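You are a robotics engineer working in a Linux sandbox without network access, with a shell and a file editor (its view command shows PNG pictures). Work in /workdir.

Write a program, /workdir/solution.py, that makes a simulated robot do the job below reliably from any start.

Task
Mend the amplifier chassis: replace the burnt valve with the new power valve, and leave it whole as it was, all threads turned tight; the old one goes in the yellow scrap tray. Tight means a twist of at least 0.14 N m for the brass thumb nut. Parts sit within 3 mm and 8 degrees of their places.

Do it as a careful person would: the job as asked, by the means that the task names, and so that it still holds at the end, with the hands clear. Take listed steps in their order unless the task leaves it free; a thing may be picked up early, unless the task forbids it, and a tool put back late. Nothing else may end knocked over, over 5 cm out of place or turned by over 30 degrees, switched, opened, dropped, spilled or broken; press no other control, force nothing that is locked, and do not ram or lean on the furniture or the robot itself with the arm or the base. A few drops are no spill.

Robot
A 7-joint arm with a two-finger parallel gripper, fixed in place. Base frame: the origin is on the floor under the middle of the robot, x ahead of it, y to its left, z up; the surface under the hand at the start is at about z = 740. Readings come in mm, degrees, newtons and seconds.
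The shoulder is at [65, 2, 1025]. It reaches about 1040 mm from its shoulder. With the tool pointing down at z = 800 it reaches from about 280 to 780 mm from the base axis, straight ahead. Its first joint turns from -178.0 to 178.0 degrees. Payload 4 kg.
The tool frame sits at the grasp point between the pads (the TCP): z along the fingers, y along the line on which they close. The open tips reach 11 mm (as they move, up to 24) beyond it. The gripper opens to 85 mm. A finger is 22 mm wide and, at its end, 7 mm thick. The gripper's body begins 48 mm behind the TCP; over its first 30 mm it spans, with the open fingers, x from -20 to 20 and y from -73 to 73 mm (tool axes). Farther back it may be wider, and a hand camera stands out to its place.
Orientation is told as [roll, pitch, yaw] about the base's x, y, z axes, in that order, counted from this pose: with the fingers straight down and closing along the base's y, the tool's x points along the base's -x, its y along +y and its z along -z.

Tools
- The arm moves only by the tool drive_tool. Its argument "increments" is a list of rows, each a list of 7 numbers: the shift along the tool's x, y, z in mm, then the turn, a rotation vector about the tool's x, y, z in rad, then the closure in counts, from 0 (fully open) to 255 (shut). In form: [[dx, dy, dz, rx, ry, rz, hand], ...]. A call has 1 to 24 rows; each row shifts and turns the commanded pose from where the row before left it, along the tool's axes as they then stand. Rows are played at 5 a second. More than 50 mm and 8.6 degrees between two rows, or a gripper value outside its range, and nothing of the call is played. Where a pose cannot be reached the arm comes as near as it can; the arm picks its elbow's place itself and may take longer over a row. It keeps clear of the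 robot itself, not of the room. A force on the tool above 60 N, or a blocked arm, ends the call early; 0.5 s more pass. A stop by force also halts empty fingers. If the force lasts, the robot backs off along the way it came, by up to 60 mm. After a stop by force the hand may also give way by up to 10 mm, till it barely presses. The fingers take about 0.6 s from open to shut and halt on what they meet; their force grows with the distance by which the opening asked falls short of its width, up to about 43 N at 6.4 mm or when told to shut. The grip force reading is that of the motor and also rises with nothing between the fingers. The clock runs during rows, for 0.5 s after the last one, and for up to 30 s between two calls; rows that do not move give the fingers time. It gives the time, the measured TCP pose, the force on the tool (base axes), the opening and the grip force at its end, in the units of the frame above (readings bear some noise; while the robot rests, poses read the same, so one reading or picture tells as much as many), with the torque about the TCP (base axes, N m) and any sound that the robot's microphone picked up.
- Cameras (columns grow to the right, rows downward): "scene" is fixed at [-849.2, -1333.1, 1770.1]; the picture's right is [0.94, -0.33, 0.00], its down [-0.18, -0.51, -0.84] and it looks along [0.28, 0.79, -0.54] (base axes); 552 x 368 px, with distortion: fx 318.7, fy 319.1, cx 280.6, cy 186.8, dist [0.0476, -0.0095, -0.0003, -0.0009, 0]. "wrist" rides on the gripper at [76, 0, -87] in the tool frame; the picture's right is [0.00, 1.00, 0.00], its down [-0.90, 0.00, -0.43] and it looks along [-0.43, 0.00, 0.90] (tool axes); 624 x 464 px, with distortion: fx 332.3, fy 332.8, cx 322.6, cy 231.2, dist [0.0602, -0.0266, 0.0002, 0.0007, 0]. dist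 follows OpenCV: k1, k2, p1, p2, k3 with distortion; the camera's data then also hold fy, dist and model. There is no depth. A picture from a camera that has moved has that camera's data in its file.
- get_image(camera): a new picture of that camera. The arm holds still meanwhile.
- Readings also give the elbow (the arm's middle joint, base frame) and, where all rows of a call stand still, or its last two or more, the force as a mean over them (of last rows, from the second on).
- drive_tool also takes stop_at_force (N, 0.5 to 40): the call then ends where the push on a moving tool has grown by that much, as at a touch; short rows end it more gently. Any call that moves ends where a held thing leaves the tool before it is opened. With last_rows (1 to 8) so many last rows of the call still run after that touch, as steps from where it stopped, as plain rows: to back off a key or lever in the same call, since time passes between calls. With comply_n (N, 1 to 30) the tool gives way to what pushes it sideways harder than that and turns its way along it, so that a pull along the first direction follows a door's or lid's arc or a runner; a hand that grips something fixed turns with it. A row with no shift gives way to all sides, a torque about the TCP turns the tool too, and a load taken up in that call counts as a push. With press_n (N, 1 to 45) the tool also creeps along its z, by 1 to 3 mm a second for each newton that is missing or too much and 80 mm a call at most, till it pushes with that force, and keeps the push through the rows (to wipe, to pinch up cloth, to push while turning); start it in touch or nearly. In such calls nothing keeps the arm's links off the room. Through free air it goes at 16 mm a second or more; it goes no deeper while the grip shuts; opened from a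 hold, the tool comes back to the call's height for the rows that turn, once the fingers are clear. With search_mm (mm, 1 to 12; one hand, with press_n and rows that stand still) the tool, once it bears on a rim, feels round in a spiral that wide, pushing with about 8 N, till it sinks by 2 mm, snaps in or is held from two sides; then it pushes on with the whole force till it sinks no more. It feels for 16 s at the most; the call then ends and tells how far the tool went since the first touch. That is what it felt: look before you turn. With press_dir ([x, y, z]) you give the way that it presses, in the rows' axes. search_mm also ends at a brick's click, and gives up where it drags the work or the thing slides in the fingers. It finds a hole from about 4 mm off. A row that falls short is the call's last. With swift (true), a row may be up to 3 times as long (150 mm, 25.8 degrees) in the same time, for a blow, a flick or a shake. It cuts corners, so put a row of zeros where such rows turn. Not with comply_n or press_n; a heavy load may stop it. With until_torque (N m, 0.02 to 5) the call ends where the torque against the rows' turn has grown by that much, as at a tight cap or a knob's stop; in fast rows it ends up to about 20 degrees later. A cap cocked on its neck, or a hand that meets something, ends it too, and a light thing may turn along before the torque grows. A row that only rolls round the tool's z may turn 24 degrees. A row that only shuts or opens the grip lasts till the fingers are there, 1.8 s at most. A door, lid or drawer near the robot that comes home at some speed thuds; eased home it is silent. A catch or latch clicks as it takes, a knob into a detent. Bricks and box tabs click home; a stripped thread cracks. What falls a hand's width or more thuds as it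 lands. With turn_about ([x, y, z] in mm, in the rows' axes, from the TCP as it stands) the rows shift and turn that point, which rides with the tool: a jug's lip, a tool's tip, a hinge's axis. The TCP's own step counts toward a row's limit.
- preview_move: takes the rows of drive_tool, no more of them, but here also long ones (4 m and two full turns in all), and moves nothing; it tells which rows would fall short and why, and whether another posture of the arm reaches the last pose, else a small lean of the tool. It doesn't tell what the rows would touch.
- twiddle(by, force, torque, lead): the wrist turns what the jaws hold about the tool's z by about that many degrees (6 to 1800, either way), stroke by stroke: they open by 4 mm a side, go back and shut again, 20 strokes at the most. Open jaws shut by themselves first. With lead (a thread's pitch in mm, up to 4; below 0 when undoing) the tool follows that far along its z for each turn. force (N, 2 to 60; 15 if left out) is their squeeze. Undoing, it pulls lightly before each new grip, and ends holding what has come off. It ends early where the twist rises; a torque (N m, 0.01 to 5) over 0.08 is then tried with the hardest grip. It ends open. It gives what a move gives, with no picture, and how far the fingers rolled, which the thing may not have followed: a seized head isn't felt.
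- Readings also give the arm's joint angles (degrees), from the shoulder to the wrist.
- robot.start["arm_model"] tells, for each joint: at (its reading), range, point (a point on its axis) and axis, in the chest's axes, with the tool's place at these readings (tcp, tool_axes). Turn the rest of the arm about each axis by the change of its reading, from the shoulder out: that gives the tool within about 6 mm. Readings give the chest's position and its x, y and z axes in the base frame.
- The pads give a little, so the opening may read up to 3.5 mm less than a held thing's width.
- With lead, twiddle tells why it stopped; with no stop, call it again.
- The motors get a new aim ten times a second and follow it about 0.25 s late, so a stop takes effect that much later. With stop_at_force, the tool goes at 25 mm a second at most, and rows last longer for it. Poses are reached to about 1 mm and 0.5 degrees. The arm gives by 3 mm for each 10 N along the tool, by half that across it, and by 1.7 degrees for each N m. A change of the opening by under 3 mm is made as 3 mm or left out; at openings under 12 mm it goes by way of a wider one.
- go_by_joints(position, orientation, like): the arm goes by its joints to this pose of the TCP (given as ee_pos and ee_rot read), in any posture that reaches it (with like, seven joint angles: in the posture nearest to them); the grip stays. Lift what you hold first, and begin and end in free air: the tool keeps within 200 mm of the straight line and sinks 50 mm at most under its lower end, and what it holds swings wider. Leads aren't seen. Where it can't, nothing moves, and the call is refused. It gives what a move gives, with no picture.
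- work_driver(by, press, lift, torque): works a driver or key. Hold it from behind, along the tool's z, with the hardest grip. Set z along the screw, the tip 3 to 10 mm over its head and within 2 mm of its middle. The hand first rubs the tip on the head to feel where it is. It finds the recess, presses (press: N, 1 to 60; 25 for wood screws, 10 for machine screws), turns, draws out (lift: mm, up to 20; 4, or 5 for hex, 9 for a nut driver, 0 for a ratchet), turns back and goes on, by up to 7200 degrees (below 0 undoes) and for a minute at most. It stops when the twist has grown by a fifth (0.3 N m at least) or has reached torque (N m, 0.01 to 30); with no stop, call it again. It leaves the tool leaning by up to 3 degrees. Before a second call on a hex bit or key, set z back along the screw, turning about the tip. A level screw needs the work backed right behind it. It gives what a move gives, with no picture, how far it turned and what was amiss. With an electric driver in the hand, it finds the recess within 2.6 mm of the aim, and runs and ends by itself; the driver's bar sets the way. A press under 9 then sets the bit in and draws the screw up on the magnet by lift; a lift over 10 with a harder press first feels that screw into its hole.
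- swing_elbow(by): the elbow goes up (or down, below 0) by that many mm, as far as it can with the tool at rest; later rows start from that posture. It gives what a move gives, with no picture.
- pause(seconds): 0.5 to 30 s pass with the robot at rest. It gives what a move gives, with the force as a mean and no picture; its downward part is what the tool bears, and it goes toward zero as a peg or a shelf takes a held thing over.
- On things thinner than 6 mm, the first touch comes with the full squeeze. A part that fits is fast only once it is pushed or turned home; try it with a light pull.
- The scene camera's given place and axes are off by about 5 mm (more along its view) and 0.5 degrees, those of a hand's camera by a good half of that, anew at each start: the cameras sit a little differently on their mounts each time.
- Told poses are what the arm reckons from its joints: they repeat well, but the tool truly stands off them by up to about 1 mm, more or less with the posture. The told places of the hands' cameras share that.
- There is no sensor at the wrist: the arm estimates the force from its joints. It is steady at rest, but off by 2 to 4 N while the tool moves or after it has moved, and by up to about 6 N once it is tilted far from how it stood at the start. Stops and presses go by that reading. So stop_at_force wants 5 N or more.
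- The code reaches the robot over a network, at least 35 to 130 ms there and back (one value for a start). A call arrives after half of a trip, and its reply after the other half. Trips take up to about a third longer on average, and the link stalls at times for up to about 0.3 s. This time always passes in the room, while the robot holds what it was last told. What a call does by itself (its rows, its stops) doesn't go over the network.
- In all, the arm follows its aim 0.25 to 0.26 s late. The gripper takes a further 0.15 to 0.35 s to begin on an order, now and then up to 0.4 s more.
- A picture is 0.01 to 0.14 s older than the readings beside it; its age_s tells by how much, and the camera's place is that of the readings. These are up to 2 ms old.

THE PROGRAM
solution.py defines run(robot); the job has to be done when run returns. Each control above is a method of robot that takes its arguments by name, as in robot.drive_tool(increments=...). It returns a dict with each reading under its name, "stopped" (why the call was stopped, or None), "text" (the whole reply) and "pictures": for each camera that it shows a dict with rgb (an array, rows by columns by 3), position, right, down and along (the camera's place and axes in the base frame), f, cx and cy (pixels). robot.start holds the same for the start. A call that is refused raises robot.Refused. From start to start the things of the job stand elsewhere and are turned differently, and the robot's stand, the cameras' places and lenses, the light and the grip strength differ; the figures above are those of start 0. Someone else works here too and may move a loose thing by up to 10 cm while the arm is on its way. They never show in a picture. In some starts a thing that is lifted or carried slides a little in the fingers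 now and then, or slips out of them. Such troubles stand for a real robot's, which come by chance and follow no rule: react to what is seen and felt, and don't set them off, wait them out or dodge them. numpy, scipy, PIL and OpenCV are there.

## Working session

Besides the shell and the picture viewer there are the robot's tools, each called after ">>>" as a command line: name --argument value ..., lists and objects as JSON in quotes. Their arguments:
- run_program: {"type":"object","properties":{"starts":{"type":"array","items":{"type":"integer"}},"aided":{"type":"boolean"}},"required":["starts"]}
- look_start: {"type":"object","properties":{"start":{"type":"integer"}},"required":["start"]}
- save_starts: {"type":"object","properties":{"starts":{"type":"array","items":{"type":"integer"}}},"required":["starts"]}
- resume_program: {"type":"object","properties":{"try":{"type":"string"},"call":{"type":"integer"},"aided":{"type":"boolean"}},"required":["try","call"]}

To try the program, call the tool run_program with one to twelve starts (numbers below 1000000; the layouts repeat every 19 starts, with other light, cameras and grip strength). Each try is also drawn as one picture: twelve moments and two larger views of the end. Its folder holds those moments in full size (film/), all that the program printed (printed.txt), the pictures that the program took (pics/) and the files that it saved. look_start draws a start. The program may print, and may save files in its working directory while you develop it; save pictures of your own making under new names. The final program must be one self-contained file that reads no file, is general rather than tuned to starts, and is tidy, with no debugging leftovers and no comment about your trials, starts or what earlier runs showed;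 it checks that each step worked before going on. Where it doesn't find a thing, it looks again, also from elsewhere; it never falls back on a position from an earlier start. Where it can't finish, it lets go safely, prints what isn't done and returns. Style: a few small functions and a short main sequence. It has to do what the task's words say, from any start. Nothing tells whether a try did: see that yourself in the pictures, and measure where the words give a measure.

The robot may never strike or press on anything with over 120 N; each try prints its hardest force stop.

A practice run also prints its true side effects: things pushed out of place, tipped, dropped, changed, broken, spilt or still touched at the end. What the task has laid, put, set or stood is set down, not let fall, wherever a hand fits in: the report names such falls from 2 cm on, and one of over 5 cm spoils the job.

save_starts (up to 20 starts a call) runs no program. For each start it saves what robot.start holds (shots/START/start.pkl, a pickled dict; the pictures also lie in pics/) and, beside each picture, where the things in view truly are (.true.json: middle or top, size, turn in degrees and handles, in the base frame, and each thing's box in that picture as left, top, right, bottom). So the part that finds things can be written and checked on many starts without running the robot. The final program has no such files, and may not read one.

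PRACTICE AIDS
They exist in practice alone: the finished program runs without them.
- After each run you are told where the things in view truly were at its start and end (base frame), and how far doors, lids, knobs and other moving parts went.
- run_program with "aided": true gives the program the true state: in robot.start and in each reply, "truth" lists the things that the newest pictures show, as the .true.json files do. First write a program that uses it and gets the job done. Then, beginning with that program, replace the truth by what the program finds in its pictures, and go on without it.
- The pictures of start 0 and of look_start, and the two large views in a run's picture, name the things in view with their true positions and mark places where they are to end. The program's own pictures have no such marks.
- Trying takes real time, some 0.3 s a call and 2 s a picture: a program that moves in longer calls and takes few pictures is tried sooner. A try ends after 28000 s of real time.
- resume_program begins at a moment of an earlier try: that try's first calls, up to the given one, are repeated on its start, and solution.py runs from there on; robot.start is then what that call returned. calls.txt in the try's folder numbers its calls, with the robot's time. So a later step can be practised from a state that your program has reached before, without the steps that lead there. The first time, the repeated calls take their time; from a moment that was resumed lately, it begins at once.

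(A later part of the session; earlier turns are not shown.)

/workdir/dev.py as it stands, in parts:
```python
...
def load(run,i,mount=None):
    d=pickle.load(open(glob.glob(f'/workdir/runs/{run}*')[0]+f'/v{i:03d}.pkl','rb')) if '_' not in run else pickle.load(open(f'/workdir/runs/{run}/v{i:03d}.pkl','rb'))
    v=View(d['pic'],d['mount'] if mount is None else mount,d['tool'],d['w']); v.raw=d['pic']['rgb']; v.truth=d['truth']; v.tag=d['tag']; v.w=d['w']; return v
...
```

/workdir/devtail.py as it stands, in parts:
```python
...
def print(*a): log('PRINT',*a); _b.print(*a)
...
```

>>> run_program --starts '[152,153,154,155,156,157,158,159,160,161,162,163]' --aided true

```text
start 152: the program crashed; ended at 0 s after 1 calls; force stops 0; side effects: none; picture: runs/022_start152/film.png
truly, at the start (base frame, mm): amplifier chassis middle [426.0, -93.0, 829.0], turned -125.0 degrees; red valve guard middle [408.0, -80.0, 885.0], turned -125.0 degrees; power valve middle [423.0, -57.0, 841.0], turned -125.0 degrees; power valve middle [510.0, -415.0, 798.0], turned -90.0 degrees; brass thumb nut middle [447.0, -22.0, 900.0], turned -125.0 degrees; brass thumb nut middle [368.0, -137.0, 900.0], turned -125.0 degrees; burnt valve middle [392.0, -103.0, 841.0], turned -125.0 degrees; yellow scrap tray inside top [375.0, -432.0, 754.0], turned -90.0 degrees; amplifier board middle [450.0, -210.0, 753.0], turned -90.0 degrees
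truly, at the end (base frame, mm): amplifier chassis middle [426.0, -93.0, 829.0], turned -125.0 degrees; red valve guard middle [408.0, -80.0, 885.0], turned -125.0 degrees; power valve middle [423.0, -57.0, 841.0], turned -125.0 degrees; power valve middle [510.0, -415.0, 798.0], turned -90.0 degrees; brass thumb nut middle [447.0, -22.0, 900.0], turned -125.0 degrees; brass thumb nut middle [368.0, -137.0, 900.0], turned -125.0 degrees; burnt valve middle [392.0, -103.0, 841.0], turned -125.0 degrees; yellow scrap tray inside top [375.0, -432.0, 754.0], turned -90.0 degrees; amplifier board middle [450.0, -210.0, 753.0], turned -90.0 degrees
Traceback (most recent call last):
  File "solution.py", line 1730, in run
    attempt(arm, steps[0][1])
    ~~~~~~~^^^^^^^^^^^^^^^^^^
  File "solution.py", line 1694, in attempt
    return step(arm)
  File "solution.py", line 1049, in survey
    view = find_board(arm)
  File "solution.py", line 992, in find_board
    view, first = arm.look(), outward(arm.pose)
                  ~~~~~~~~^^
  File "solution.py", line 1755, in _look2
    log(f'  [look {_N[0]}] {tag}'); _N[0]+=1
    ~~~^^^^^^^^^^^^^^^^^^^^^^^^^^^
  File "solution.py", line 1744, in log
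    def log(*a): print(*a,file=_L)
                 ~~~~~^^^^^^^^^^^^
TypeError: print() got an unexpected keyword argument 'file'

start 153: the program crashed; ended at 0 s after 1 calls; force stops 0; side effects: none; picture: runs/022_start153/film.png
truly, at the start (base frame, mm): amplifier chassis middle [253.0, 487.0, 829.0], turned -16.0 degrees; red valve guard middle [247.0, 465.0, 885.0], turned -16.0 degrees; power valve middle [220.0, 473.0, 841.0], turned -16.0 degrees; power valve middle [460.0, 620.0, 765.0], turned 100.0 degrees; brass thumb nut middle [314.0, 446.0, 900.0], turned -16.0 degrees; burnt valve middle [274.0, 458.0, 841.0], turned -16.0 degrees; yellow scrap tray inside top [482.0, 441.0, 754.0], turned 0.0 degrees; yellow scrap tray middle [482.0, 441.0, 762.0], turned 0.0 degrees
truly, at the end (base frame, mm): amplifier chassis middle [253.0, 487.0, 829.0], turned -16.0 degrees; red valve guard middle [247.0, 465.0, 885.0], turned -16.0 degrees; power valve middle [220.0, 473.0, 841.0], turned -16.0 degrees; power valve middle [460.0, 620.0, 765.0], turned 100.0 degrees; brass thumb nut middle [314.0, 446.0, 900.0], turned -16.0 degrees; burnt valve middle [274.0, 458.0, 841.0], turned -16.0 degrees; yellow scrap tray inside top [482.0, 441.0, 754.0], turned 0.0 degrees; yellow scrap tray middle [482.0, 441.0, 762.0], turned 0.0 degrees
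Traceback (most recent call last):
  File "solution.py", line 1730, in run
    attempt(arm, steps[0][1])
    ~~~~~~~^^^^^^^^^^^^^^^^^^
  File "solution.py", line 1694, in attempt
    return step(arm)
  File "solution.py", line 1049, in survey
    view = find_board(arm)
  File "solution.py", line 992, in find_board
    view, first = arm.look(), outward(arm.pose)
                  ~~~~~~~~^^
  File "solution.py", line 1755, in _look2
    log(f'  [look {_N[0]}] {tag}'); _N[0]+=1
    ~~~^^^^^^^^^^^^^^^^^^^^^^^^^^^
  File "solution.py", line 1744, in log
    def log(*a): print(*a,file=_L)
                 ~~~~~^^^^^^^^^^^^
TypeError: print() got an unexpected keyword argument 'file'

start 154: the program crashed; ended at 0 s after 1 calls; force stops 0; side effects: none; picture: runs/022_start154/film.png
truly, at the start (base frame, mm): amplifier chassis middle [313.0, -285.0, 829.0], turned -157.0 degrees; red valve guard middle [305.0, -264.0, 885.0], turned -157.0 degrees; power valve middle [330.0, -253.0, 841.0], turned -157.0 degrees; power valve middle [162.0, -557.0, 798.0], turned -133.0 degrees; brass thumb nut middle [369.0, -237.0, 900.0], turned -157.0 degrees; brass thumb nut middle [240.0, -291.0, 900.0], turned -157.0 degrees; burnt valve middle [279.0, -275.0, 841.0], turned -157.0 degrees; yellow scrap tray inside top [51.0, -478.0, 754.0], turned -133.0 degrees; yellow scrap tray middle [51.0, -478.0, 762.0], turned -133.0 degrees
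truly, at the end (base frame, mm): amplifier chassis middle [313.0, -285.0, 829.0], turned -157.0 degrees; red valve guard middle [305.0, -264.0, 885.0], turned -157.0 degrees; power valve middle [330.0, -253.0, 841.0], turned -157.0 degrees; power valve middle [162.0, -557.0, 798.0], turned -133.0 degrees; brass thumb nut middle [369.0, -237.0, 900.0], turned -157.0 degrees; brass thumb nut middle [240.0, -291.0, 900.0], turned -157.0 degrees; burnt valve middle [279.0, -275.0, 841.0], turned -157.0 degrees; yellow scrap tray inside top [51.0, -478.0, 754.0], turned -133.0 degrees; yellow scrap tray middle [51.0, -478.0, 762.0], turned -133.0 degrees
Traceback (most recent call last):
  File "solution.py", line 1730, in run
    attempt(arm, steps[0][1])
    ~~~~~~~^^^^^^^^^^^^^^^^^^
  File "solution.py", line 1694, in attempt
    return step(arm)
  File "solution.py", line 1049, in survey
    view = find_board(arm)
  File "solution.py", line 992, in find_board
    view, first = arm.look(), outward(arm.pose)
                  ~~~~~~~~^^
  File "solution.py", line 1755, in _look2
    log(f'  [look {_N[0]}] {tag}'); _N[0]+=1
    ~~~^^^^^^^^^^^^^^^^^^^^^^^^^^^
  File "solution.py", line 1744, in log
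    def log(*a): print(*a,file=_L)
                 ~~~~~^^^^^^^^^^^^
TypeError: print() got an unexpected keyword argument 'file'

start 155: the program crashed; ended at 0 s after 1 calls; force stops 0; side effects: none; picture: runs/022_start155/film.png
truly, at the start (base frame, mm): amplifier chassis middle [302.0, -509.0, 829.0], turned -139.0 degrees; red valve guard middle [288.0, -492.0, 885.0], turned -139.0 degrees; power valve middle [309.0, -474.0, 841.0], turned -139.0 degrees; power valve middle [189.0, -760.0, 765.0], turned 56.0 degrees; brass thumb nut middle [340.0, -446.0, 900.0], turned -139.0 degrees; brass thumb nut middle [235.0, -539.0, 900.0], turned -139.0 degrees; burnt valve middle [267.0, -511.0, 841.0], turned -139.0 degrees; yellow scrap tray inside top [66.0, -621.0, 754.0], turned -136.0 degrees; yellow scrap tray middle [66.0, -621.0, 762.0], turned -136.0 degrees
truly, at the end (base frame, mm): amplifier chassis middle [302.0, -509.0, 829.0], turned -139.0 degrees; red valve guard middle [288.0, -492.0, 885.0], turned -139.0 degrees; power valve middle [309.0, -474.0, 841.0], turned -139.0 degrees; power valve middle [189.0, -760.0, 765.0], turned 56.0 degrees; brass thumb nut middle [340.0, -446.0, 900.0], turned -139.0 degrees; brass thumb nut middle [235.0, -539.0, 900.0], turned -139.0 degrees; burnt valve middle [267.0, -511.0, 841.0], turned -139.0 degrees; yellow scrap tray inside top [66.0, -621.0, 754.0], turned -136.0 degrees; yellow scrap tray middle [66.0, -621.0, 762.0], turned -136.0 degrees
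Traceback (most recent call last):
  File "solution.py", line 1730, in run
    attempt(arm, steps[0][1])
    ~~~~~~~^^^^^^^^^^^^^^^^^^
  File "solution.py", line 1694, in attempt
    return step(arm)
  File "solution.py", line 1049, in survey
    view = find_board(arm)
  File "solution.py", line 992, in find_board
    view, first = arm.look(), outward(arm.pose)
                  ~~~~~~~~^^
  File "solution.py", line 1755, in _look2
    log(f'  [look {_N[0]}] {tag}'); _N[0]+=1
    ~~~^^^^^^^^^^^^^^^^^^^^^^^^^^^
  File "solution.py", line 1744, in log
    def log(*a): print(*a,file=_L)
                 ~~~~~^^^^^^^^^^^^
TypeError: print() got an unexpected keyword argument 'file'

start 156: the program crashed; ended at 0 s after 1 calls; force stops 0; side effects: none; picture: runs/022_start156/film.png
truly, at the start (base frame, mm): amplifier chassis middle [471.0, -506.0, 829.0], turned -178.0 degrees; red valve guard middle [470.0, -484.0, 885.0], turned -178.0 degrees; power valve middle [498.0, -482.0, 841.0], turned -178.0 degrees; power valve middle [223.0, -514.0, 798.0], turned -180.0 degrees; brass thumb nut middle [400.0, -486.0, 900.0], turned -178.0 degrees; burnt valve middle [442.0, -485.0, 841.0], turned -178.0 degrees; yellow scrap tray inside top [205.0, -379.0, 754.0], turned -180.0 degrees; yellow scrap tray middle [205.0, -379.0, 762.0], turned -180.0 degrees
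truly, at the end (base frame, mm): amplifier chassis middle [471.0, -506.0, 829.0], turned -178.0 degrees; red valve guard middle [470.0, -484.0, 885.0], turned -178.0 degrees; power valve middle [498.0, -482.0, 841.0], turned -178.0 degrees; power valve middle [223.0, -514.0, 798.0], turned -180.0 degrees; brass thumb nut middle [400.0, -486.0, 900.0], turned -178.0 degrees; burnt valve middle [442.0, -485.0, 841.0], turned -178.0 degrees; yellow scrap tray inside top [205.0, -379.0, 754.0], turned -180.0 degrees; yellow scrap tray middle [205.0, -379.0, 762.0], turned -180.0 degrees
Traceback (most recent call last):
  File "solution.py", line 1730, in run
    attempt(arm, steps[0][1])
    ~~~~~~~^^^^^^^^^^^^^^^^^^
  File "solution.py", line 1694, in attempt
    return step(arm)
  File "solution.py", line 1049, in survey
    view = find_board(arm)
  File "solution.py", line 992, in find_board
    view, first = arm.look(), outward(arm.pose)
                  ~~~~~~~~^^
  File "solution.py", line 1755, in _look2
    log(f'  [look {_N[0]}] {tag}'); _N[0]+=1
    ~~~^^^^^^^^^^^^^^^^^^^^^^^^^^^
  File "solution.py", line 1744, in log
    def log(*a): print(*a,file=_L)
                 ~~~~~^^^^^^^^^^^^
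TypeError: print() got an unexpected keyword argument 'file'

start 157: the program crashed; ended at 0 s after 1 calls; force stops 0; side effects: none; picture: runs/022_start157/film.png
truly, at the start (base frame, mm): amplifier chassis middle [580.0, -130.0, 829.0], turned -48.0 degrees; red valve guard middle [563.0, -145.0, 885.0], turned -48.0 degrees; power valve middle [544.0, -124.0, 841.0], turned -48.0 degrees; power valve middle [699.0, -377.0, 765.0], turned -26.0 degrees; brass thumb nut middle [516.0, -93.0, 900.0], turned -48.0 degrees; brass thumb nut middle [610.0, -196.0, 900.0], turned -48.0 degrees; burnt valve middle [582.0, -165.0, 841.0], turned -48.0 degrees; yellow scrap tray inside top [513.0, -372.0, 754.0], turned -89.0 degrees
truly, at the end (base frame, mm): amplifier chassis middle [580.0, -130.0, 829.0], turned -48.0 degrees; red valve guard middle [563.0, -145.0, 885.0], turned -48.0 degrees; power valve middle [544.0, -124.0, 841.0], turned -48.0 degrees; power valve middle [699.0, -377.0, 765.0], turned -26.0 degrees; brass thumb nut middle [516.0, -93.0, 900.0], turned -48.0 degrees; brass thumb nut middle [610.0, -196.0, 900.0], turned -48.0 degrees; burnt valve middle [582.0, -165.0, 841.0], turned -48.0 degrees; yellow scrap tray inside top [513.0, -372.0, 754.0], turned -89.0 degrees
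Traceback (most recent call last):
  File "solution.py", line 1730, in run
    attempt(arm, steps[0][1])
    ~~~~~~~^^^^^^^^^^^^^^^^^^
  File "solution.py", line 1694, in attempt
    return step(arm)
  File "solution.py", line 1049, in survey
    view = find_board(arm)
  File "solution.py", line 992, in find_board
    view, first = arm.look(), outward(arm.pose)
                  ~~~~~~~~^^
  File "solution.py", line 1755, in _look2
    log(f'  [look {_N[0]}] {tag}'); _N[0]+=1
    ~~~^^^^^^^^^^^^^^^^^^^^^^^^^^^
  File "solution.py", line 1744, in log
    def log(*a): print(*a,file=_L)
                 ~~~~~^^^^^^^^^^^^
TypeError: print() got an unexpected keyword argument 'file'

start 158: the program crashed; ended at 0 s after 1 calls; force stops 0; side effects: none; picture: runs/022_start158/film.png
truly, at the start (base frame, mm): amplifier chassis middle [153.0, 527.0, 829.0], turned -43.0 degrees; red valve guard middle [138.0, 510.0, 885.0], turned -43.0 degrees; power valve middle [117.0, 529.0, 841.0], turned -43.0 degrees; power valve middle [437.0, 469.0, 765.0], turned 33.0 degrees; brass thumb nut middle [189.0, 463.0, 900.0], turned -43.0 degrees; burnt valve middle [158.0, 491.0, 841.0], turned -43.0 degrees; yellow scrap tray inside top [339.0, 355.0, 754.0], turned 122.0 degrees
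truly, at the end (base frame, mm): amplifier chassis middle [153.0, 527.0, 829.0], turned -43.0 degrees; red valve guard middle [138.0, 510.0, 885.0], turned -43.0 degrees; power valve middle [117.0, 529.0, 841.0], turned -43.0 degrees; power valve middle [437.0, 469.0, 765.0], turned 33.0 degrees; brass thumb nut middle [189.0, 463.0, 900.0], turned -43.0 degrees; burnt valve middle [158.0, 491.0, 841.0], turned -43.0 degrees; yellow scrap tray inside top [339.0, 355.0, 754.0], turned 122.0 degrees
Traceback (most recent call last):
  File "solution.py", line 1730, in run
    attempt(arm, steps[0][1])
    ~~~~~~~^^^^^^^^^^^^^^^^^^
  File "solution.py", line 1694, in attempt
    return step(arm)
  File "solution.py", line 1049, in survey
    view = find_board(arm)
  File "solution.py", line 992, in find_board
    view, first = arm.look(), outward(arm.pose)
                  ~~~~~~~~^^
  File "solution.py", line 1755, in _look2
    log(f'  [look {_N[0]}] {tag}'); _N[0]+=1
    ~~~^^^^^^^^^^^^^^^^^^^^^^^^^^^
  File "solution.py", line 1744, in log
    def log(*a): print(*a,file=_L)
                 ~~~~~^^^^^^^^^^^^
TypeError: print() got an unexpected keyword argument 'file'

start 159: the program crashed; ended at 0 s after 1 calls; force stops 0; side effects: none; picture: runs/022_start159/film.png
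truly, at the start (base frame, mm): amplifier chassis middle [318.0, -514.0, 829.0], turned -110.0 degrees; red valve guard middle [296.0, -506.0, 885.0], turned -110.0 degrees; power valve middle [306.0, -480.0, 841.0], turned -110.0 degrees; power valve middle [168.0, -760.0, 798.0], turned -133.0 degrees; brass thumb nut middle [321.0, -440.0, 900.0], turned -110.0 degrees; brass thumb nut middle [272.0, -572.0, 900.0], turned -110.0 degrees; burnt valve middle [287.0, -532.0, 841.0], turned -110.0 degrees; yellow scrap tray inside top [57.0, -681.0, 754.0], turned -133.0 degrees; amplifier board middle [263.0, -569.0, 753.0], turned -133.0 degrees
truly, at the end (base frame, mm): amplifier chassis middle [318.0, -514.0, 829.0], turned -110.0 degrees; red valve guard middle [296.0, -506.0, 885.0], turned -110.0 degrees; power valve middle [306.0, -480.0, 841.0], turned -110.0 degrees; power valve middle [168.0, -760.0, 798.0], turned -133.0 degrees; brass thumb nut middle [321.0, -440.0, 900.0], turned -110.0 degrees; brass thumb nut middle [272.0, -572.0, 900.0], turned -110.0 degrees; burnt valve middle [287.0, -532.0, 841.0], turned -110.0 degrees; yellow scrap tray inside top [57.0, -681.0, 754.0], turned -133.0 degrees; amplifier board middle [263.0, -569.0, 753.0], turned -133.0 degrees
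Traceback (most recent call last):
  File "solution.py", line 1730, in run
    attempt(arm, steps[0][1])
    ~~~~~~~^^^^^^^^^^^^^^^^^^
  File "solution.py", line 1694, in attempt
    return step(arm)
  File "solution.py", line 1049, in survey
    view = find_board(arm)
  File "solution.py", line 992, in find_board
    view, first = arm.look(), outward(arm.pose)
                  ~~~~~~~~^^
  File "solution.py", line 1755, in _look2
    log(f'  [look {_N[0]}] {tag}'); _N[0]+=1
    ~~~^^^^^^^^^^^^^^^^^^^^^^^^^^^
  File "solution.py", line 1744, in log
    def log(*a): print(*a,file=_L)
                 ~~~~~^^^^^^^^^^^^
TypeError: print() got an unexpected keyword argument 'file'

start 160: the program crashed; ended at 0 s after 1 calls; force stops 0; side effects: none; picture: runs/022_start160/film.png
truly, at the start (base frame, mm): amplifier chassis middle [512.0, 375.0, 829.0], turned -14.0 degrees; red valve guard middle [506.0, 353.0, 885.0], turned -14.0 degrees; power valve middle [479.0, 360.0, 841.0], turned -14.0 degrees; power valve middle [809.0, 246.0, 765.0], turned 26.0 degrees; brass thumb nut middle [438.0, 370.0, 900.0], turned -14.0 degrees; brass thumb nut middle [574.0, 336.0, 900.0], turned -14.0 degrees; burnt valve middle [533.0, 347.0, 841.0], turned -14.0 degrees; yellow scrap tray inside top [675.0, 119.0, 754.0], turned -45.0 degrees
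truly, at the end (base frame, mm): amplifier chassis middle [512.0, 375.0, 829.0], turned -14.0 degrees; red valve guard middle [506.0, 353.0, 885.0], turned -14.0 degrees; power valve middle [479.0, 360.0, 841.0], turned -14.0 degrees; power valve middle [809.0, 246.0, 765.0], turned 26.0 degrees; brass thumb nut middle [438.0, 370.0, 900.0], turned -14.0 degrees; brass thumb nut middle [574.0, 336.0, 900.0], turned -14.0 degrees; burnt valve middle [533.0, 347.0, 841.0], turned -14.0 degrees; yellow scrap tray inside top [675.0, 119.0, 754.0], turned -45.0 degrees
Traceback (most recent call last):
  File "solution.py", line 1730, in run
    attempt(arm, steps[0][1])
    ~~~~~~~^^^^^^^^^^^^^^^^^^
  File "solution.py", line 1694, in attempt
    return step(arm)
  File "solution.py", line 1049, in survey
    view = find_board(arm)
  File "solution.py", line 992, in find_board
    view, first = arm.look(), outward(arm.pose)
                  ~~~~~~~~^^
  File "solution.py", line 1755, in _look2
    log(f'  [look {_N[0]}] {tag}'); _N[0]+=1
    ~~~^^^^^^^^^^^^^^^^^^^^^^^^^^^
  File "solution.py", line 1744, in log
    def log(*a): print(*a,file=_L)
                 ~~~~~^^^^^^^^^^^^
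TypeError: print() got an unexpected keyword argument 'file'

start 161: the program crashed; ended at 0 s after 1 calls; force stops 0; side effects: none; picture: runs/022_start161/film.png
truly, at the start (base frame, mm): amplifier chassis middle [388.0, 383.0, 829.0], turned -28.0 degrees; red valve guard middle [378.0, 363.0, 885.0], turned -28.0 degrees; power valve middle [353.0, 376.0, 841.0], turned -28.0 degrees; power valve middle [725.0, 301.0, 765.0], turned -5.0 degrees; brass thumb nut middle [316.0, 396.0, 900.0], turned -28.0 degrees; brass thumb nut middle [440.0, 331.0, 900.0], turned -28.0 degrees; burnt valve middle [402.0, 350.0, 841.0], turned -28.0 degrees; yellow scrap tray inside top [584.0, 168.0, 754.0], turned -42.0 degrees
truly, at the end (base frame, mm): amplifier chassis middle [388.0, 383.0, 829.0], turned -28.0 degrees; red valve guard middle [378.0, 363.0, 885.0], turned -28.0 degrees; power valve middle [353.0, 376.0, 841.0], turned -28.0 degrees; power valve middle [725.0, 301.0, 765.0], turned -5.0 degrees; brass thumb nut middle [316.0, 396.0, 900.0], turned -28.0 degrees; brass thumb nut middle [440.0, 331.0, 900.0], turned -28.0 degrees; burnt valve middle [402.0, 350.0, 841.0], turned -28.0 degrees; yellow scrap tray inside top [584.0, 168.0, 754.0], turned -42.0 degrees
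Traceback (most recent call last):
  File "solution.py", line 1730, in run
    attempt(arm, steps[0][1])
    ~~~~~~~^^^^^^^^^^^^^^^^^^
  File "solution.py", line 1694, in attempt
    return step(arm)
  File "solution.py", line 1049, in survey
    view = find_board(arm)
  File "solution.py", line 992, in find_board
    view, first = arm.look(), outward(arm.pose)
                  ~~~~~~~~^^
  File "solution.py", line 1755, in _look2
    log(f'  [look {_N[0]}] {tag}'); _N[0]+=1
    ~~~^^^^^^^^^^^^^^^^^^^^^^^^^^^
  File "solution.py", line 1744, in log
    def log(*a): print(*a,file=_L)
                 ~~~~~^^^^^^^^^^^^
TypeError: print() got an unexpected keyword argument 'file'

start 162: the program crashed; ended at 0 s after 1 calls; force stops 0; side effects: none; picture: runs/022_start162/film.png
truly, at the start (base frame, mm): amplifier chassis middle [546.0, 173.0, 829.0], turned 7.0 degrees; red valve guard middle [549.0, 151.0, 885.0], turned 7.0 degrees; power valve middle [521.0, 148.0, 841.0], turned 7.0 degrees; power valve middle [775.0, 25.0, 798.0], turned -46.0 degrees; brass thumb nut middle [479.0, 143.0, 900.0], turned 7.0 degrees; brass thumb nut middle [618.0, 159.0, 900.0], turned 7.0 degrees; burnt valve middle [576.0, 154.0, 841.0], turned 7.0 degrees; yellow scrap tray inside top [691.0, -82.0, 754.0], turned -46.0 degrees; amplifier board middle [589.0, 129.0, 753.0], turned -46.0 degrees
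truly, at the end (base frame, mm): amplifier chassis middle [546.0, 173.0, 829.0], turned 7.0 degrees; red valve guard middle [549.0, 151.0, 885.0], turned 7.0 degrees; power valve middle [521.0, 148.0, 841.0], turned 7.0 degrees; power valve middle [775.0, 25.0, 798.0], turned -46.0 degrees; brass thumb nut middle [479.0, 143.0, 900.0], turned 7.0 degrees; brass thumb nut middle [618.0, 159.0, 900.0], turned 7.0 degrees; burnt valve middle [576.0, 154.0, 841.0], turned 7.0 degrees; yellow scrap tray inside top [691.0, -82.0, 754.0], turned -46.0 degrees; amplifier board middle [589.0, 129.0, 753.0], turned -46.0 degrees
Traceback (most recent call last):
  File "solution.py", line 1730, in run
    attempt(arm, steps[0][1])
    ~~~~~~~^^^^^^^^^^^^^^^^^^
  File "solution.py", line 1694, in attempt
    return step(arm)
  File "solution.py", line 1049, in survey
    view = find_board(arm)
  File "solution.py", line 992, in find_board
    view, first = arm.look(), outward(arm.pose)
                  ~~~~~~~~^^
  File "solution.py", line 1755, in _look2
    log(f'  [look {_N[0]}] {tag}'); _N[0]+=1
    ~~~^^^^^^^^^^^^^^^^^^^^^^^^^^^
  File "solution.py", line 1744, in log
    def log(*a): print(*a,file=_L)
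                 ~~~~~^^^^^^^^^^^^
TypeError: print() got an unexpected keyword argument 'file'

start 163: the program crashed; ended at 0 s after 1 calls; force stops 0; side effects: none; picture: runs/022_start163/film.png
truly, at the start (base frame, mm): amplifier chassis middle [503.0, 378.0, 829.0], turned -28.0 degrees; red valve guard middle [493.0, 358.0, 885.0], turned -28.0 degrees; power valve middle [468.0, 371.0, 841.0], turned -28.0 degrees; power valve middle [771.0, 251.0, 765.0], turned -152.0 degrees; brass thumb nut middle [554.0, 325.0, 900.0], turned -28.0 degrees; burnt valve middle [517.0, 345.0, 841.0], turned -28.0 degrees; yellow scrap tray inside top [634.0, 95.0, 754.0], turned -46.0 degrees; yellow scrap tray middle [634.0, 95.0, 762.0], turned -46.0 degrees
truly, at the end (base frame, mm): amplifier chassis middle [503.0, 378.0, 829.0], turned -28.0 degrees; red valve guard middle [493.0, 358.0, 885.0], turned -28.0 degrees; power valve middle [468.0, 371.0, 841.0], turned -28.0 degrees; power valve middle [771.0, 251.0, 765.0], turned -152.0 degrees; brass thumb nut middle [554.0, 325.0, 900.0], turned -28.0 degrees; burnt valve middle [517.0, 345.0, 841.0], turned -28.0 degrees; yellow scrap tray inside top [634.0, 95.0, 754.0], turned -46.0 degrees; yellow scrap tray middle [634.0, 95.0, 762.0], turned -46.0 degrees
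Traceback (most recent call last):
  File "solution.py", line 1730, in run
    attempt(arm, steps[0][1])
    ~~~~~~~^^^^^^^^^^^^^^^^^^
  File "solution.py", line 1694, in attempt
    return step(arm)
  File "solution.py", line 1049, in survey
    view = find_board(arm)
  File "solution.py", line 992, in find_board
    view, first = arm.look(), outward(arm.pose)
                  ~~~~~~~~^^
  File "solution.py", line 1755, in _look2
    log(f'  [look {_N[0]}] {tag}'); _N[0]+=1
    ~~~^^^^^^^^^^^^^^^^^^^^^^^^^^^
  File "solution.py", line 1744, in log
    def log(*a): print(*a,file=_L)
                 ~~~~~^^^^^^^^^^^^
TypeError: print() got an unexpected keyword argument 'file'
```

```bash
cd /workdir && sed -i "s/^def log(\*a): print(\*a,file=_L)/def log(*a): _L.write(' '.join(map(str,a))+'\\\\n')/" devtail.py && grep -n "^def log" devtail.py && cat > smoke.py <<'E'
import pickle,runpy,os,tempfile
st=pickle.load(open('/workdir/shots/0/start.pkl','rb')); os.chdir(tempfile.mkdtemp())
class Done(BaseException): pass
class R:
    class Refused(Exception): pass
    start=st; n=0
    def get_image(s,camera): return st
    def any(s,**k):
        s.n+=1
        if s.n>3: raise Done
        return dict(st,stopped=None,text='',contact_force=[0,0,0],torque=[0,0,0],time_s=0)
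    drive_tool=go_by_joints=any
try: runpy.run_path('/workdir/solution.py')['run'](R())
except Done: print('smoke ok')
E
cat > build.sh <<'E'
#!/bin/bash
# build.sh [extra files]  -> solution.py
cd /workdir; cat src/[0-9]*.py "$@" > solution.py; python3 -m py_compile solution.py && python3 smoke.py 2>&1 | tail -4
E
./build.sh devtail.py
```

```text
8:def log(*a): _L.write(' '.join(map(str,a))+'\n')
Trouble: the arm fell short of its pose.
smoke ok
```

>>> run_program --starts '[152,153,154,155,156,157,158,159,160,161,162,163]' --aided true

```text
start 152: the program ran to its end; ended at 821 s after 256 calls; force stops 0; side effects: none; picture: runs/023_start152/film.png
truly, at the start (base frame, mm): amplifier chassis middle [426.0, -93.0, 829.0], turned -125.0 degrees; red valve guard middle [408.0, -80.0, 885.0], turned -125.0 degrees; power valve middle [423.0, -57.0, 841.0], turned -125.0 degrees; power valve middle [510.0, -415.0, 798.0], turned -90.0 degrees; brass thumb nut middle [447.0, -22.0, 900.0], turned -125.0 degrees; brass thumb nut middle [368.0, -137.0, 900.0], turned -125.0 degrees; burnt valve middle [392.0, -103.0, 841.0], turned -125.0 degrees; yellow scrap tray inside top [375.0, -432.0, 754.0], turned -90.0 degrees; amplifier board middle [450.0, -210.0, 753.0], turned -90.0 degrees
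truly, at the end (base frame, mm): amplifier chassis middle [424.0, -92.0, 829.0], turned -125.0 degrees; red valve guard middle [406.0, -78.0, 885.0], turned -126.0 degrees; power valve middle [388.0, -101.0, 842.0], turned -125.0 degrees; burnt valve middle [376.0, -425.0, 769.0], turned 1.0 degrees; yellow scrap tray inside top [374.0, -432.0, 754.0], turned -90.0 degrees; yellow scrap tray middle [374.0, -432.0, 762.0], turned -90.0 degrees; amplifier board middle [449.0, -210.0, 753.0], turned -90.0 degrees; amplifier leaflet middle [714.0, -223.0, 873.0], turned -90.0 degrees
truly, parts that move: brown carton left bottom flap turns from 90 (shut) to 0 (open) degrees: -1.1 at the start, -1.1 to -1.1 on the way, -1.1 at the end; brown carton right bottom flap turns from 90 (shut) to 0 (open) degrees: 1 at the start, 1 to 1 on the way, 1 at the end; brown carton front bottom flap turns from 90 (shut) to 0 (open) degrees: 0.2 at the start, 0.2 to 0.2 on the way, 0.2 at the end
The amplifier is mended.

start 153: the program ran to its end; ended at 844 s after 397 calls; force stops 0; side effects: none; picture: runs/023_start153/film.png
truly, at the start (base frame, mm): amplifier chassis middle [253.0, 487.0, 829.0], turned -16.0 degrees; red valve guard middle [247.0, 465.0, 885.0], turned -16.0 degrees; power valve middle [220.0, 473.0, 841.0], turned -16.0 degrees; power valve middle [460.0, 620.0, 765.0], turned 100.0 degrees; brass thumb nut middle [314.0, 446.0, 900.0], turned -16.0 degrees; burnt valve middle [274.0, 458.0, 841.0], turned -16.0 degrees; yellow scrap tray inside top [482.0, 441.0, 754.0], turned 0.0 degrees; yellow scrap tray middle [482.0, 441.0, 762.0], turned 0.0 degrees
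truly, at the end (base frame, mm): amplifier chassis middle [253.0, 487.0, 829.0], turned -16.0 degrees; red valve guard middle [247.0, 466.0, 885.0], turned 164.0 degrees; power valve middle [220.0, 473.0, 841.0], turned -16.0 degrees; power valve middle [274.0, 457.0, 841.0], turned -16.0 degrees; brass thumb nut middle [-2.0, 424.0, 756.0], turned 7.0 degrees; burnt valve middle [490.0, 439.0, 769.0], turned 18.0 degrees; yellow scrap tray inside top [482.0, 441.0, 754.0], turned 0.0 degrees; amplifier board middle [261.0, 517.0, 753.0], turned 0.0 degrees
truly, parts that move: brown carton front bottom flap turns from 90 (shut) to 0 (open) degrees: 0.2 at the start, 0.2 to 0.2 on the way, 0.2 at the end
Trouble: there is no way to the next pose.
Trouble: there is no way to the next pose.
Trouble: the left nut is not where it should be.
Trouble: there is no way to the next pose.
Trouble: there is no way to the next pose.
Trouble: there is no way to the next pose.
Trouble: there is no way to the next pose.
Trouble: there is no way to the next pose.
Trouble: there is no way to the next pose.
Not done: tighten the right nut; see the burnt valve lie in the tray.

start 154: the program ran to its end; ended at 740 s after 258 calls; force stops 0; side effects: none; picture: runs/023_start154/film.png
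truly, at the start (base frame, mm): amplifier chassis middle [313.0, -285.0, 829.0], turned -157.0 degrees; red valve guard middle [305.0, -264.0, 885.0], turned -157.0 degrees; power valve middle [330.0, -253.0, 841.0], turned -157.0 degrees; power valve middle [162.0, -557.0, 798.0], turned -133.0 degrees; brass thumb nut middle [369.0, -237.0, 900.0], turned -157.0 degrees; brass thumb nut middle [240.0, -291.0, 900.0], turned -157.0 degrees; burnt valve middle [279.0, -275.0, 841.0], turned -157.0 degrees; yellow scrap tray inside top [51.0, -478.0, 754.0], turned -133.0 degrees; yellow scrap tray middle [51.0, -478.0, 762.0], turned -133.0 degrees
truly, at the end (base frame, mm): amplifier chassis middle [313.0, -284.0, 829.0], turned -157.0 degrees; red valve guard middle [305.0, -263.0, 885.0], turned -157.0 degrees; power valve middle [330.0, -252.0, 841.0], turned -157.0 degrees; power valve middle [278.0, -272.0, 842.0], turned -157.0 degrees; brass thumb nut middle [369.0, -236.0, 900.0], turned -173.0 degrees; brass thumb nut middle [240.0, -290.0, 900.0], turned 169.0 degrees; burnt valve middle [58.0, -477.0, 769.0], turned -52.0 degrees; yellow scrap tray inside top [51.0, -478.0, 754.0], turned -133.0 degrees; yellow scrap tray middle [51.0, -478.0, 762.0], turned -133.0 degrees; amplifier board middle [257.0, -366.0, 753.0], turned -133.0 degrees; amplifier leaflet middle [446.0, -570.0, 873.0], turned -136.0 degrees
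The amplifier is mended.

start 155: the program ran to its end; ended at 895 s after 326 calls; force stops 0; side effects: none; picture: runs/023_start155/film.png
truly, at the start (base frame, mm): amplifier chassis middle [302.0, -509.0, 829.0], turned -139.0 degrees; red valve guard middle [288.0, -492.0, 885.0], turned -139.0 degrees; power valve middle [309.0, -474.0, 841.0], turned -139.0 degrees; power valve middle [189.0, -760.0, 765.0], turned 56.0 degrees; brass thumb nut middle [340.0, -446.0, 900.0], turned -139.0 degrees; brass thumb nut middle [235.0, -539.0, 900.0], turned -139.0 degrees; burnt valve middle [267.0, -511.0, 841.0], turned -139.0 degrees; yellow scrap tray inside top [66.0, -621.0, 754.0], turned -136.0 degrees; yellow scrap tray middle [66.0, -621.0, 762.0], turned -136.0 degrees
truly, at the end (base frame, mm): amplifier chassis middle [302.0, -509.0, 829.0], turned -139.0 degrees; red valve guard middle [288.0, -492.0, 885.0], turned -139.0 degrees; power valve middle [308.0, -473.0, 841.0], turned -139.0 degrees; power valve middle [266.0, -510.0, 841.0], turned -139.0 degrees; brass thumb nut middle [234.0, -538.0, 900.0], turned -117.0 degrees; burnt valve middle [72.0, -618.0, 769.0], turned -46.0 degrees; yellow scrap tray inside top [66.0, -621.0, 754.0], turned -136.0 degrees; yellow scrap tray middle [66.0, -621.0, 762.0], turned -136.0 degrees; amplifier board middle [277.0, -519.0, 753.0], turned -136.0 degrees; amplifier leaflet middle [440.0, -743.0, 873.0], turned -136.0 degrees
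The amplifier is mended.

start 156: the program ran to its end; ended at 980 s after 280 calls; force stops 0; side effects: none; picture: runs/023_start156/film.png
truly, at the start (base frame, mm): amplifier chassis middle [471.0, -506.0, 829.0], turned -178.0 degrees; red valve guard middle [470.0, -484.0, 885.0], turned -178.0 degrees; power valve middle [498.0, -482.0, 841.0], turned -178.0 degrees; power valve middle [223.0, -514.0, 798.0], turned -180.0 degrees; brass thumb nut middle [400.0, -486.0, 900.0], turned -178.0 degrees; burnt valve middle [442.0, -485.0, 841.0], turned -178.0 degrees; yellow scrap tray inside top [205.0, -379.0, 754.0], turned -180.0 degrees; yellow scrap tray middle [205.0, -379.0, 762.0], turned -180.0 degrees
truly, at the end (base frame, mm): amplifier chassis middle [472.0, -506.0, 829.0], turned -178.0 degrees; red valve guard middle [471.0, -484.0, 885.0], turned -178.0 degrees; power valve middle [499.0, -482.0, 841.0], turned -178.0 degrees; power valve middle [443.0, -484.0, 841.0], turned -178.0 degrees; burnt valve middle [202.0, -379.0, 769.0], turned 100.0 degrees; yellow scrap tray inside top [206.0, -379.0, 754.0], turned -180.0 degrees; yellow scrap tray middle [206.0, -379.0, 762.0], turned -180.0 degrees; amplifier board middle [428.0, -454.0, 753.0], turned -180.0 degrees
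truly, parts that move: brown carton front bottom flap turns from 90 (shut) to 0 (open) degrees: 0.2 at the start, 0.2 to 0.2 on the way, 0.2 at the end
Trouble: the right nut slipped out of the fingers.
The amplifier is mended.

start 157: the program ran to its end; ended at 922 s after 325 calls; force stops 0; side effects: none; picture: runs/023_start157/film.png
truly, at the start (base frame, mm): amplifier chassis middle [580.0, -130.0, 829.0], turned -48.0 degrees; red valve guard middle [563.0, -145.0, 885.0], turned -48.0 degrees; power valve middle [544.0, -124.0, 841.0], turned -48.0 degrees; power valve middle [699.0, -377.0, 765.0], turned -26.0 degrees; brass thumb nut middle [516.0, -93.0, 900.0], turned -48.0 degrees; brass thumb nut middle [610.0, -196.0, 900.0], turned -48.0 degrees; burnt valve middle [582.0, -165.0, 841.0], turned -48.0 degrees; yellow scrap tray inside top [513.0, -372.0, 754.0], turned -89.0 degrees
truly, at the end (base frame, mm): amplifier chassis middle [581.0, -130.0, 829.0], turned -48.0 degrees; red valve guard middle [564.0, -145.0, 885.0], turned -47.0 degrees; power valve middle [545.0, -125.0, 841.0], turned -48.0 degrees; power valve middle [583.0, -166.0, 841.0], turned -48.0 degrees; burnt valve middle [515.0, -365.0, 769.0], turned -20.0 degrees; yellow scrap tray inside top [514.0, -372.0, 754.0], turned -89.0 degrees; yellow scrap tray middle [514.0, -372.0, 762.0], turned -89.0 degrees; amplifier board middle [586.0, -149.0, 753.0], turned -89.0 degrees; amplifier leaflet middle [884.0, -254.0, 873.0], turned -97.0 degrees
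truly, parts that move: brown carton right bottom flap turns from 90 (shut) to 0 (open) degrees: 1 at the start, 1 to 1 on the way, 1 at the end; brown carton left bottom flap turns from 90 (shut) to 0 (open) degrees: -1.1 at the start, -1.1 to -1.1 on the way, -1.1 at the end
The amplifier is mended.

start 158: the program ran to its end; ended at 850 s after 311 calls; force stops 0; side effects: none; picture: runs/023_start158/film.png
truly, at the start (base frame, mm): amplifier chassis middle [153.0, 527.0, 829.0], turned -43.0 degrees; red valve guard middle [138.0, 510.0, 885.0], turned -43.0 degrees; power valve middle [117.0, 529.0, 841.0], turned -43.0 degrees; power valve middle [437.0, 469.0, 765.0], turned 33.0 degrees; brass thumb nut middle [189.0, 463.0, 900.0], turned -43.0 degrees; burnt valve middle [158.0, 491.0, 841.0], turned -43.0 degrees; yellow scrap tray inside top [339.0, 355.0, 754.0], turned 122.0 degrees
truly, at the end (base frame, mm): amplifier chassis middle [153.0, 527.0, 829.0], turned -43.0 degrees; red valve guard middle [317.0, 588.0, 759.0], turned -48.0 degrees; power valve middle [391.0, 437.0, 798.0], turned 11.0 degrees; brass thumb nut middle [340.0, 475.0, 756.0], turned 65.0 degrees; burnt valve middle [250.0, 335.0, 765.0], turned 19.0 degrees; yellow scrap tray inside top [339.0, 355.0, 754.0], turned 122.0 degrees; yellow scrap tray middle [339.0, 355.0, 762.0], turned 122.0 degrees; amplifier board middle [207.0, 549.0, 753.0], turned -48.0 degrees
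Trouble: no place for the burnt valve is in reach.
Trouble: no place for the burnt valve is in reach.
Trouble: the burnt valve is not where it should be.
Trouble: no place for the burnt valve is in reach.
Trouble: no place for the burnt valve is in reach.
Trouble: no place for the burnt valve is in reach.
Not done: take out the burnt valve; have both nuts at hand; plug in the new valve; put the guard back; tighten the left nut; tighten the right nut; see the burnt valve lie in the tray.

start 159: the program ran to its end; ended at 744 s after 255 calls; force stops 0; side effects: none; picture: runs/023_start159/film.png
truly, at the start (base frame, mm): amplifier chassis middle [318.0, -514.0, 829.0], turned -110.0 degrees; red valve guard middle [296.0, -506.0, 885.0], turned -110.0 degrees; power valve middle [306.0, -480.0, 841.0], turned -110.0 degrees; power valve middle [168.0, -760.0, 798.0], turned -133.0 degrees; brass thumb nut middle [321.0, -440.0, 900.0], turned -110.0 degrees; brass thumb nut middle [272.0, -572.0, 900.0], turned -110.0 degrees; burnt valve middle [287.0, -532.0, 841.0], turned -110.0 degrees; yellow scrap tray inside top [57.0, -681.0, 754.0], turned -133.0 degrees; amplifier board middle [263.0, -569.0, 753.0], turned -133.0 degrees
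truly, at the end (base frame, mm): amplifier chassis middle [317.0, -514.0, 829.0], turned -110.0 degrees; red valve guard middle [297.0, -506.0, 885.0], turned -110.0 degrees; power valve middle [306.0, -480.0, 841.0], turned -110.0 degrees; power valve middle [286.0, -533.0, 841.0], turned -110.0 degrees; brass thumb nut middle [272.0, -572.0, 900.0], turned -132.0 degrees; burnt valve middle [64.0, -674.0, 769.0], turned -62.0 degrees; yellow scrap tray inside top [57.0, -681.0, 754.0], turned -133.0 degrees; yellow scrap tray middle [57.0, -681.0, 762.0], turned -133.0 degrees; amplifier board middle [263.0, -569.0, 753.0], turned -133.0 degrees
The amplifier is mended.

start 160: the program ran to its end; ended at 987 s after 363 calls; force stops 0; side effects: none; picture: runs/023_start160/film.png
truly, at the start (base frame, mm): amplifier chassis middle [512.0, 375.0, 829.0], turned -14.0 degrees; red valve guard middle [506.0, 353.0, 885.0], turned -14.0 degrees; power valve middle [479.0, 360.0, 841.0], turned -14.0 degrees; power valve middle [809.0, 246.0, 765.0], turned 26.0 degrees; brass thumb nut middle [438.0, 370.0, 900.0], turned -14.0 degrees; brass thumb nut middle [574.0, 336.0, 900.0], turned -14.0 degrees; burnt valve middle [533.0, 347.0, 841.0], turned -14.0 degrees; yellow scrap tray inside top [675.0, 119.0, 754.0], turned -45.0 degrees
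truly, at the end (base frame, mm): amplifier chassis middle [513.0, 375.0, 829.0], turned -14.0 degrees; red valve guard middle [507.0, 354.0, 885.0], turned -14.0 degrees; power valve middle [480.0, 360.0, 841.0], turned -14.0 degrees; power valve middle [534.0, 347.0, 841.0], turned -14.0 degrees; brass thumb nut middle [575.0, 337.0, 900.0], turned -36.0 degrees; burnt valve middle [675.0, 121.0, 769.0], turned 24.0 degrees; yellow scrap tray inside top [676.0, 119.0, 754.0], turned -45.0 degrees; yellow scrap tray middle [676.0, 119.0, 762.0], turned -45.0 degrees; amplifier board middle [572.0, 329.0, 753.0], turned -45.0 degrees; amplifier leaflet middle [803.0, 502.0, 873.0], turned -51.0 degrees
truly, parts that move: brown carton right bottom flap turns from 90 (shut) to 0 (open) degrees: 1 at the start, 1 to 1 on the way, 1 at the end; brown carton left bottom flap turns from 90 (shut) to 0 (open) degrees: -1.1 at the start, -1.1 to -1.1 on the way, -1.1 at the end
The amplifier is mended.

start 161: the program ran to its end; ended at 923 s after 325 calls; force stops 0; side effects: none; picture: runs/023_start161/film.png
truly, at the start (base frame, mm): amplifier chassis middle [388.0, 383.0, 829.0], turned -28.0 degrees; red valve guard middle [378.0, 363.0, 885.0], turned -28.0 degrees; power valve middle [353.0, 376.0, 841.0], turned -28.0 degrees; power valve middle [725.0, 301.0, 765.0], turned -5.0 degrees; brass thumb nut middle [316.0, 396.0, 900.0], turned -28.0 degrees; brass thumb nut middle [440.0, 331.0, 900.0], turned -28.0 degrees; burnt valve middle [402.0, 350.0, 841.0], turned -28.0 degrees; yellow scrap tray inside top [584.0, 168.0, 754.0], turned -42.0 degrees
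truly, at the end (base frame, mm): amplifier chassis middle [388.0, 382.0, 829.0], turned -27.0 degrees; red valve guard middle [377.0, 363.0, 885.0], turned -28.0 degrees; power valve middle [352.0, 375.0, 841.0], turned -27.0 degrees; power valve middle [402.0, 349.0, 841.0], turned -27.0 degrees; burnt valve middle [582.0, 173.0, 769.0], turned 47.0 degrees; yellow scrap tray inside top [584.0, 167.0, 754.0], turned -42.0 degrees; yellow scrap tray middle [584.0, 167.0, 762.0], turned -42.0 degrees; amplifier board middle [468.0, 371.0, 753.0], turned -42.0 degrees; amplifier leaflet middle [698.0, 542.0, 873.0], turned -45.0 degrees
The amplifier is mended.

start 162: the program ran to its end; ended at 1171 s after 417 calls; force stops 0; side effects: none; picture: runs/023_start162/film.png
truly, at the start (base frame, mm): amplifier chassis middle [546.0, 173.0, 829.0], turned 7.0 degrees; red valve guard middle [549.0, 151.0, 885.0], turned 7.0 degrees; power valve middle [521.0, 148.0, 841.0], turned 7.0 degrees; power valve middle [775.0, 25.0, 798.0], turned -46.0 degrees; brass thumb nut middle [479.0, 143.0, 900.0], turned 7.0 degrees; brass thumb nut middle [618.0, 159.0, 900.0], turned 7.0 degrees; burnt valve middle [576.0, 154.0, 841.0], turned 7.0 degrees; yellow scrap tray inside top [691.0, -82.0, 754.0], turned -46.0 degrees; amplifier board middle [589.0, 129.0, 753.0], turned -46.0 degrees
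truly, at the end (base frame, mm): amplifier chassis middle [547.0, 173.0, 829.0], turned 7.0 degrees; red valve guard middle [549.0, 151.0, 885.0], turned 7.0 degrees; power valve middle [522.0, 147.0, 841.0], turned 7.0 degrees; power valve middle [577.0, 154.0, 841.0], turned 7.0 degrees; burnt valve middle [685.0, -80.0, 769.0], turned 25.0 degrees; yellow scrap tray inside top [691.0, -82.0, 754.0], turned -46.0 degrees; yellow scrap tray middle [691.0, -82.0, 762.0], turned -46.0 degrees; amplifier board middle [589.0, 129.0, 753.0], turned -46.0 degrees
truly, parts that move: brown carton front bottom flap turns from 90 (shut) to 0 (open) degrees: 0.2 at the start, 0.2 to 0.2 on the way, 0.2 at the end
Trouble: the new valve was not found.
Trouble: the new valve does not go into its socket.
The amplifier is mended.

start 163: the program ran to its end; ended at 961 s after 331 calls; force stops 0; side effects: none; picture: runs/023_start163/film.png
truly, at the start (base frame, mm): amplifier chassis middle [503.0, 378.0, 829.0], turned -28.0 degrees; red valve guard middle [493.0, 358.0, 885.0], turned -28.0 degrees; power valve middle [468.0, 371.0, 841.0], turned -28.0 degrees; power valve middle [771.0, 251.0, 765.0], turned -152.0 degrees; brass thumb nut middle [554.0, 325.0, 900.0], turned -28.0 degrees; burnt valve middle [517.0, 345.0, 841.0], turned -28.0 degrees; yellow scrap tray inside top [634.0, 95.0, 754.0], turned -46.0 degrees; yellow scrap tray middle [634.0, 95.0, 762.0], turned -46.0 degrees
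truly, at the end (base frame, mm): amplifier chassis middle [504.0, 378.0, 829.0], turned -28.0 degrees; red valve guard middle [493.0, 358.0, 885.0], turned -28.0 degrees; power valve middle [468.0, 372.0, 841.0], turned -28.0 degrees; power valve middle [517.0, 344.0, 841.0], turned -28.0 degrees; burnt valve middle [629.0, 102.0, 769.0], turned 34.0 degrees; yellow scrap tray inside top [635.0, 96.0, 754.0], turned -46.0 degrees; yellow scrap tray middle [635.0, 96.0, 762.0], turned -46.0 degrees; amplifier board middle [533.0, 307.0, 753.0], turned -46.0 degrees; amplifier leaflet middle [727.0, 529.0, 873.0], turned -50.0 degrees
The amplifier is mended.
```

```bash
cd /workdir; cat lg.py; grep -n "PRINT\|LOCATED" runs/023_start153/log.txt | cut -c1-150; grep -n -B7 -A3 -m1 "PRINT" runs/023_start153/log.txt | cut -c1-230
```

```text
import sys,re
run=sys.argv[1]; a=float(sys.argv[2]) if len(sys.argv)>2 else 0; b=float(sys.argv[3]) if len(sys.argv)>3 else 1e9
pat=sys.argv[4] if len(sys.argv)>4 else ''
t=0
for l in open(f'runs/{run}/log.txt'):
    m=re.match(r'\s+t(\d+) W(\d+) (\S+) \[(.*?)\] \[(.*?)\] F \[(.*?)\] Tz (\S+) w (\S+) q \[(.*?)\] ?(.*)',l)
    if m:
        t=int(m[1])
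        f=lambda s,d=0:','.join(('%.'+str(d)+'f')%float(x) for x in s.split(','))
        F=max(abs(float(x)) for x in m[6].split(','))
        s=f"{t} {'<'.join(m[3].split('<')[:2])} {f(m[4],1)} r{f(m[5])} "+(f"F{f(m[6])} " if F>4.5 else '')+f"w{m[8]} q{f(m[9])} {m[10][:110]}"
    else: s=l.rstrip()[:150]
    if a<=t<=b and re.search(pat,s): print(s)
23:LOCATED new valve chassis [193. 215. -39.] board [231. 107.  16.] tilt 92
55:LOCATED new valve chassis [183. 164. -38.] board [208.  61.  16.] tilt 0
84:LOCATED left nut chassis [-207.   46.  -42.] board [-199.   49.   13.] tilt 0
112:LOCATED right nut chassis [-228. -106.  -42.] board [-260.  -92.   13.] tilt 0
132:LOCATED guard chassis [-206.  -34.  -38.] board [-219.  -28.   17.] tilt 0
162:LOCATED burnt valve chassis [212.  47. -35.] board [205. -60.  20.] tilt 92
171:LOCATED new valve chassis [183. 165. -38.] board [209.  61.  16.] tilt 0
201:LOCATED new valve chassis [28. -0.  6.] board [ 16. -57.  61.] tilt 0
210:PRINT Trouble: there is no way to the next pose.
215:LOCATED guard chassis [-206.  -34.  -38.] board [-219.  -28.   17.] tilt 0
239:PRINT Trouble: there is no way to the next pose.
244:LOCATED left nut chassis [-208.   46.  -42.] board [-200.   49.   13.] tilt 0
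254:PRINT Trouble: the left nut is not where it should be.
265:LOCATED left nut chassis [-222.  113.  -42.] board [-195.  117.   13.] tilt 0
299:LOCATED right nut chassis [-229. -106.  -42.] board [-260.  -92.   13.] tilt 0
303:PRINT Trouble: there is no way to the next pose.
308:LOCATED right nut chassis [-229. -106.  -42.] board [-260.  -92.   13.] tilt 0
313:PRINT Trouble: there is no way to the next pose.
318:LOCATED right nut chassis [-229. -106.  -42.] board [-260.  -92.   13.] tilt 0
322:PRINT Trouble: there is no way to the next pose.
327:LOCATED right nut chassis [-229. -106.  -42.] board [-260.  -92.   13.] tilt 0
331:PRINT Trouble: there is no way to the next pose.
336:LOCATED right nut chassis [-229. -106.  -42.] board [-261.  -92.   13.] tilt 0
340:PRINT Trouble: there is no way to the next pose.
345:LOCATED right nut chassis [-229. -106.  -42.] board [-260.  -92.   13.] tilt 0
349:PRINT Trouble: there is no way to the next pose.
350:PRINT Not done: tighten the right nut; see the burnt valve lie in the tray.
203-    t546 W752 by_joints<by_joints<swing [140.3, 452.4, 945.2] [-8.9, -1.5, 179.1] F [1.4, 0.8, -0.2] Tz -0.06 w 36.0 q [77, 20, 0, 101, -4, 49, -76] 
204-    t547 W753 by_joints<by_joints<by_joints [80.4, 451.1, 949.0] [-6.6, 9.2, -151.4] F [1.2, 1.5, 0.2] Tz -0.24 w 36.0 q [89, 18, -1, 104, 7, 47, -66] 
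205-    t549 W754 by_joints<<genexpr><swing [81.6, 456.4, 1060.9] [-19.2, 15.8, -153.9] F [0.6, 0.9, -1.2] Tz -0.13 w 36.0 q [87, 4, -3, 104, 7, 47, -66] 
206-    t550 W755 by_joints<by_joints<<genexpr> [50.0, 454.7, 1063.5] [-15.4, 22.0, -139.4] F [1.3, 0.9, -1.1] Tz -0.13 w 36.0 q [90, 3, -6, 105, 13, 46, -60] 
207-    t551 W756 by_joints<by_joints<by_joints [33.1, 453.8, 1066.4] [-13.2, 24.6, -131.8] F [0.3, -1.3, 0.2] Tz 0.03 w 36.0 q [92, 3, -8, 106, 15, 45, -57] 
208-    t552 W757 by_joints<<genexpr><swing [35.2, 432.5, 1176.7] [-25.2, 34.2, -137.7] F [1.0, -0.1, 1.6] Tz 0.0 w 36.0 q [90, -10, -9, 105, 14, 45, -56] 
209-    t554 W758 by_joints<by_joints<by_joints [44.0, 437.4, 1158.6] [-17.9, 26.0, -136.7] F [0.9, 1.3, -1.0] Tz -0.05 w 36.0 q [89, -4, -8, 97, 10, 56, -54] 
210:PRINT Trouble: there is no way to the next pose.
211-    t556 W761 move<travel<view_of [215.5, 433.0, 1029.2] [-0.2, 17.5, -135.1] F [1.2, 1.2, -1.5] Tz -0.1 w 36.0 q [76, 11, 0, 99, 10, 54, -36] 
212-  [look 42] view_of<lookouts<find<find_chassis
213-    t561 W767 move<travel<view_of [27.6, 443.8, 911.2] [0.0, 17.7, -105.1] F [-0.2, 0.6, -1.3] Tz 0.02 w 36.0 q [89, 18, -12, 115, 22, 31, -43] 
```

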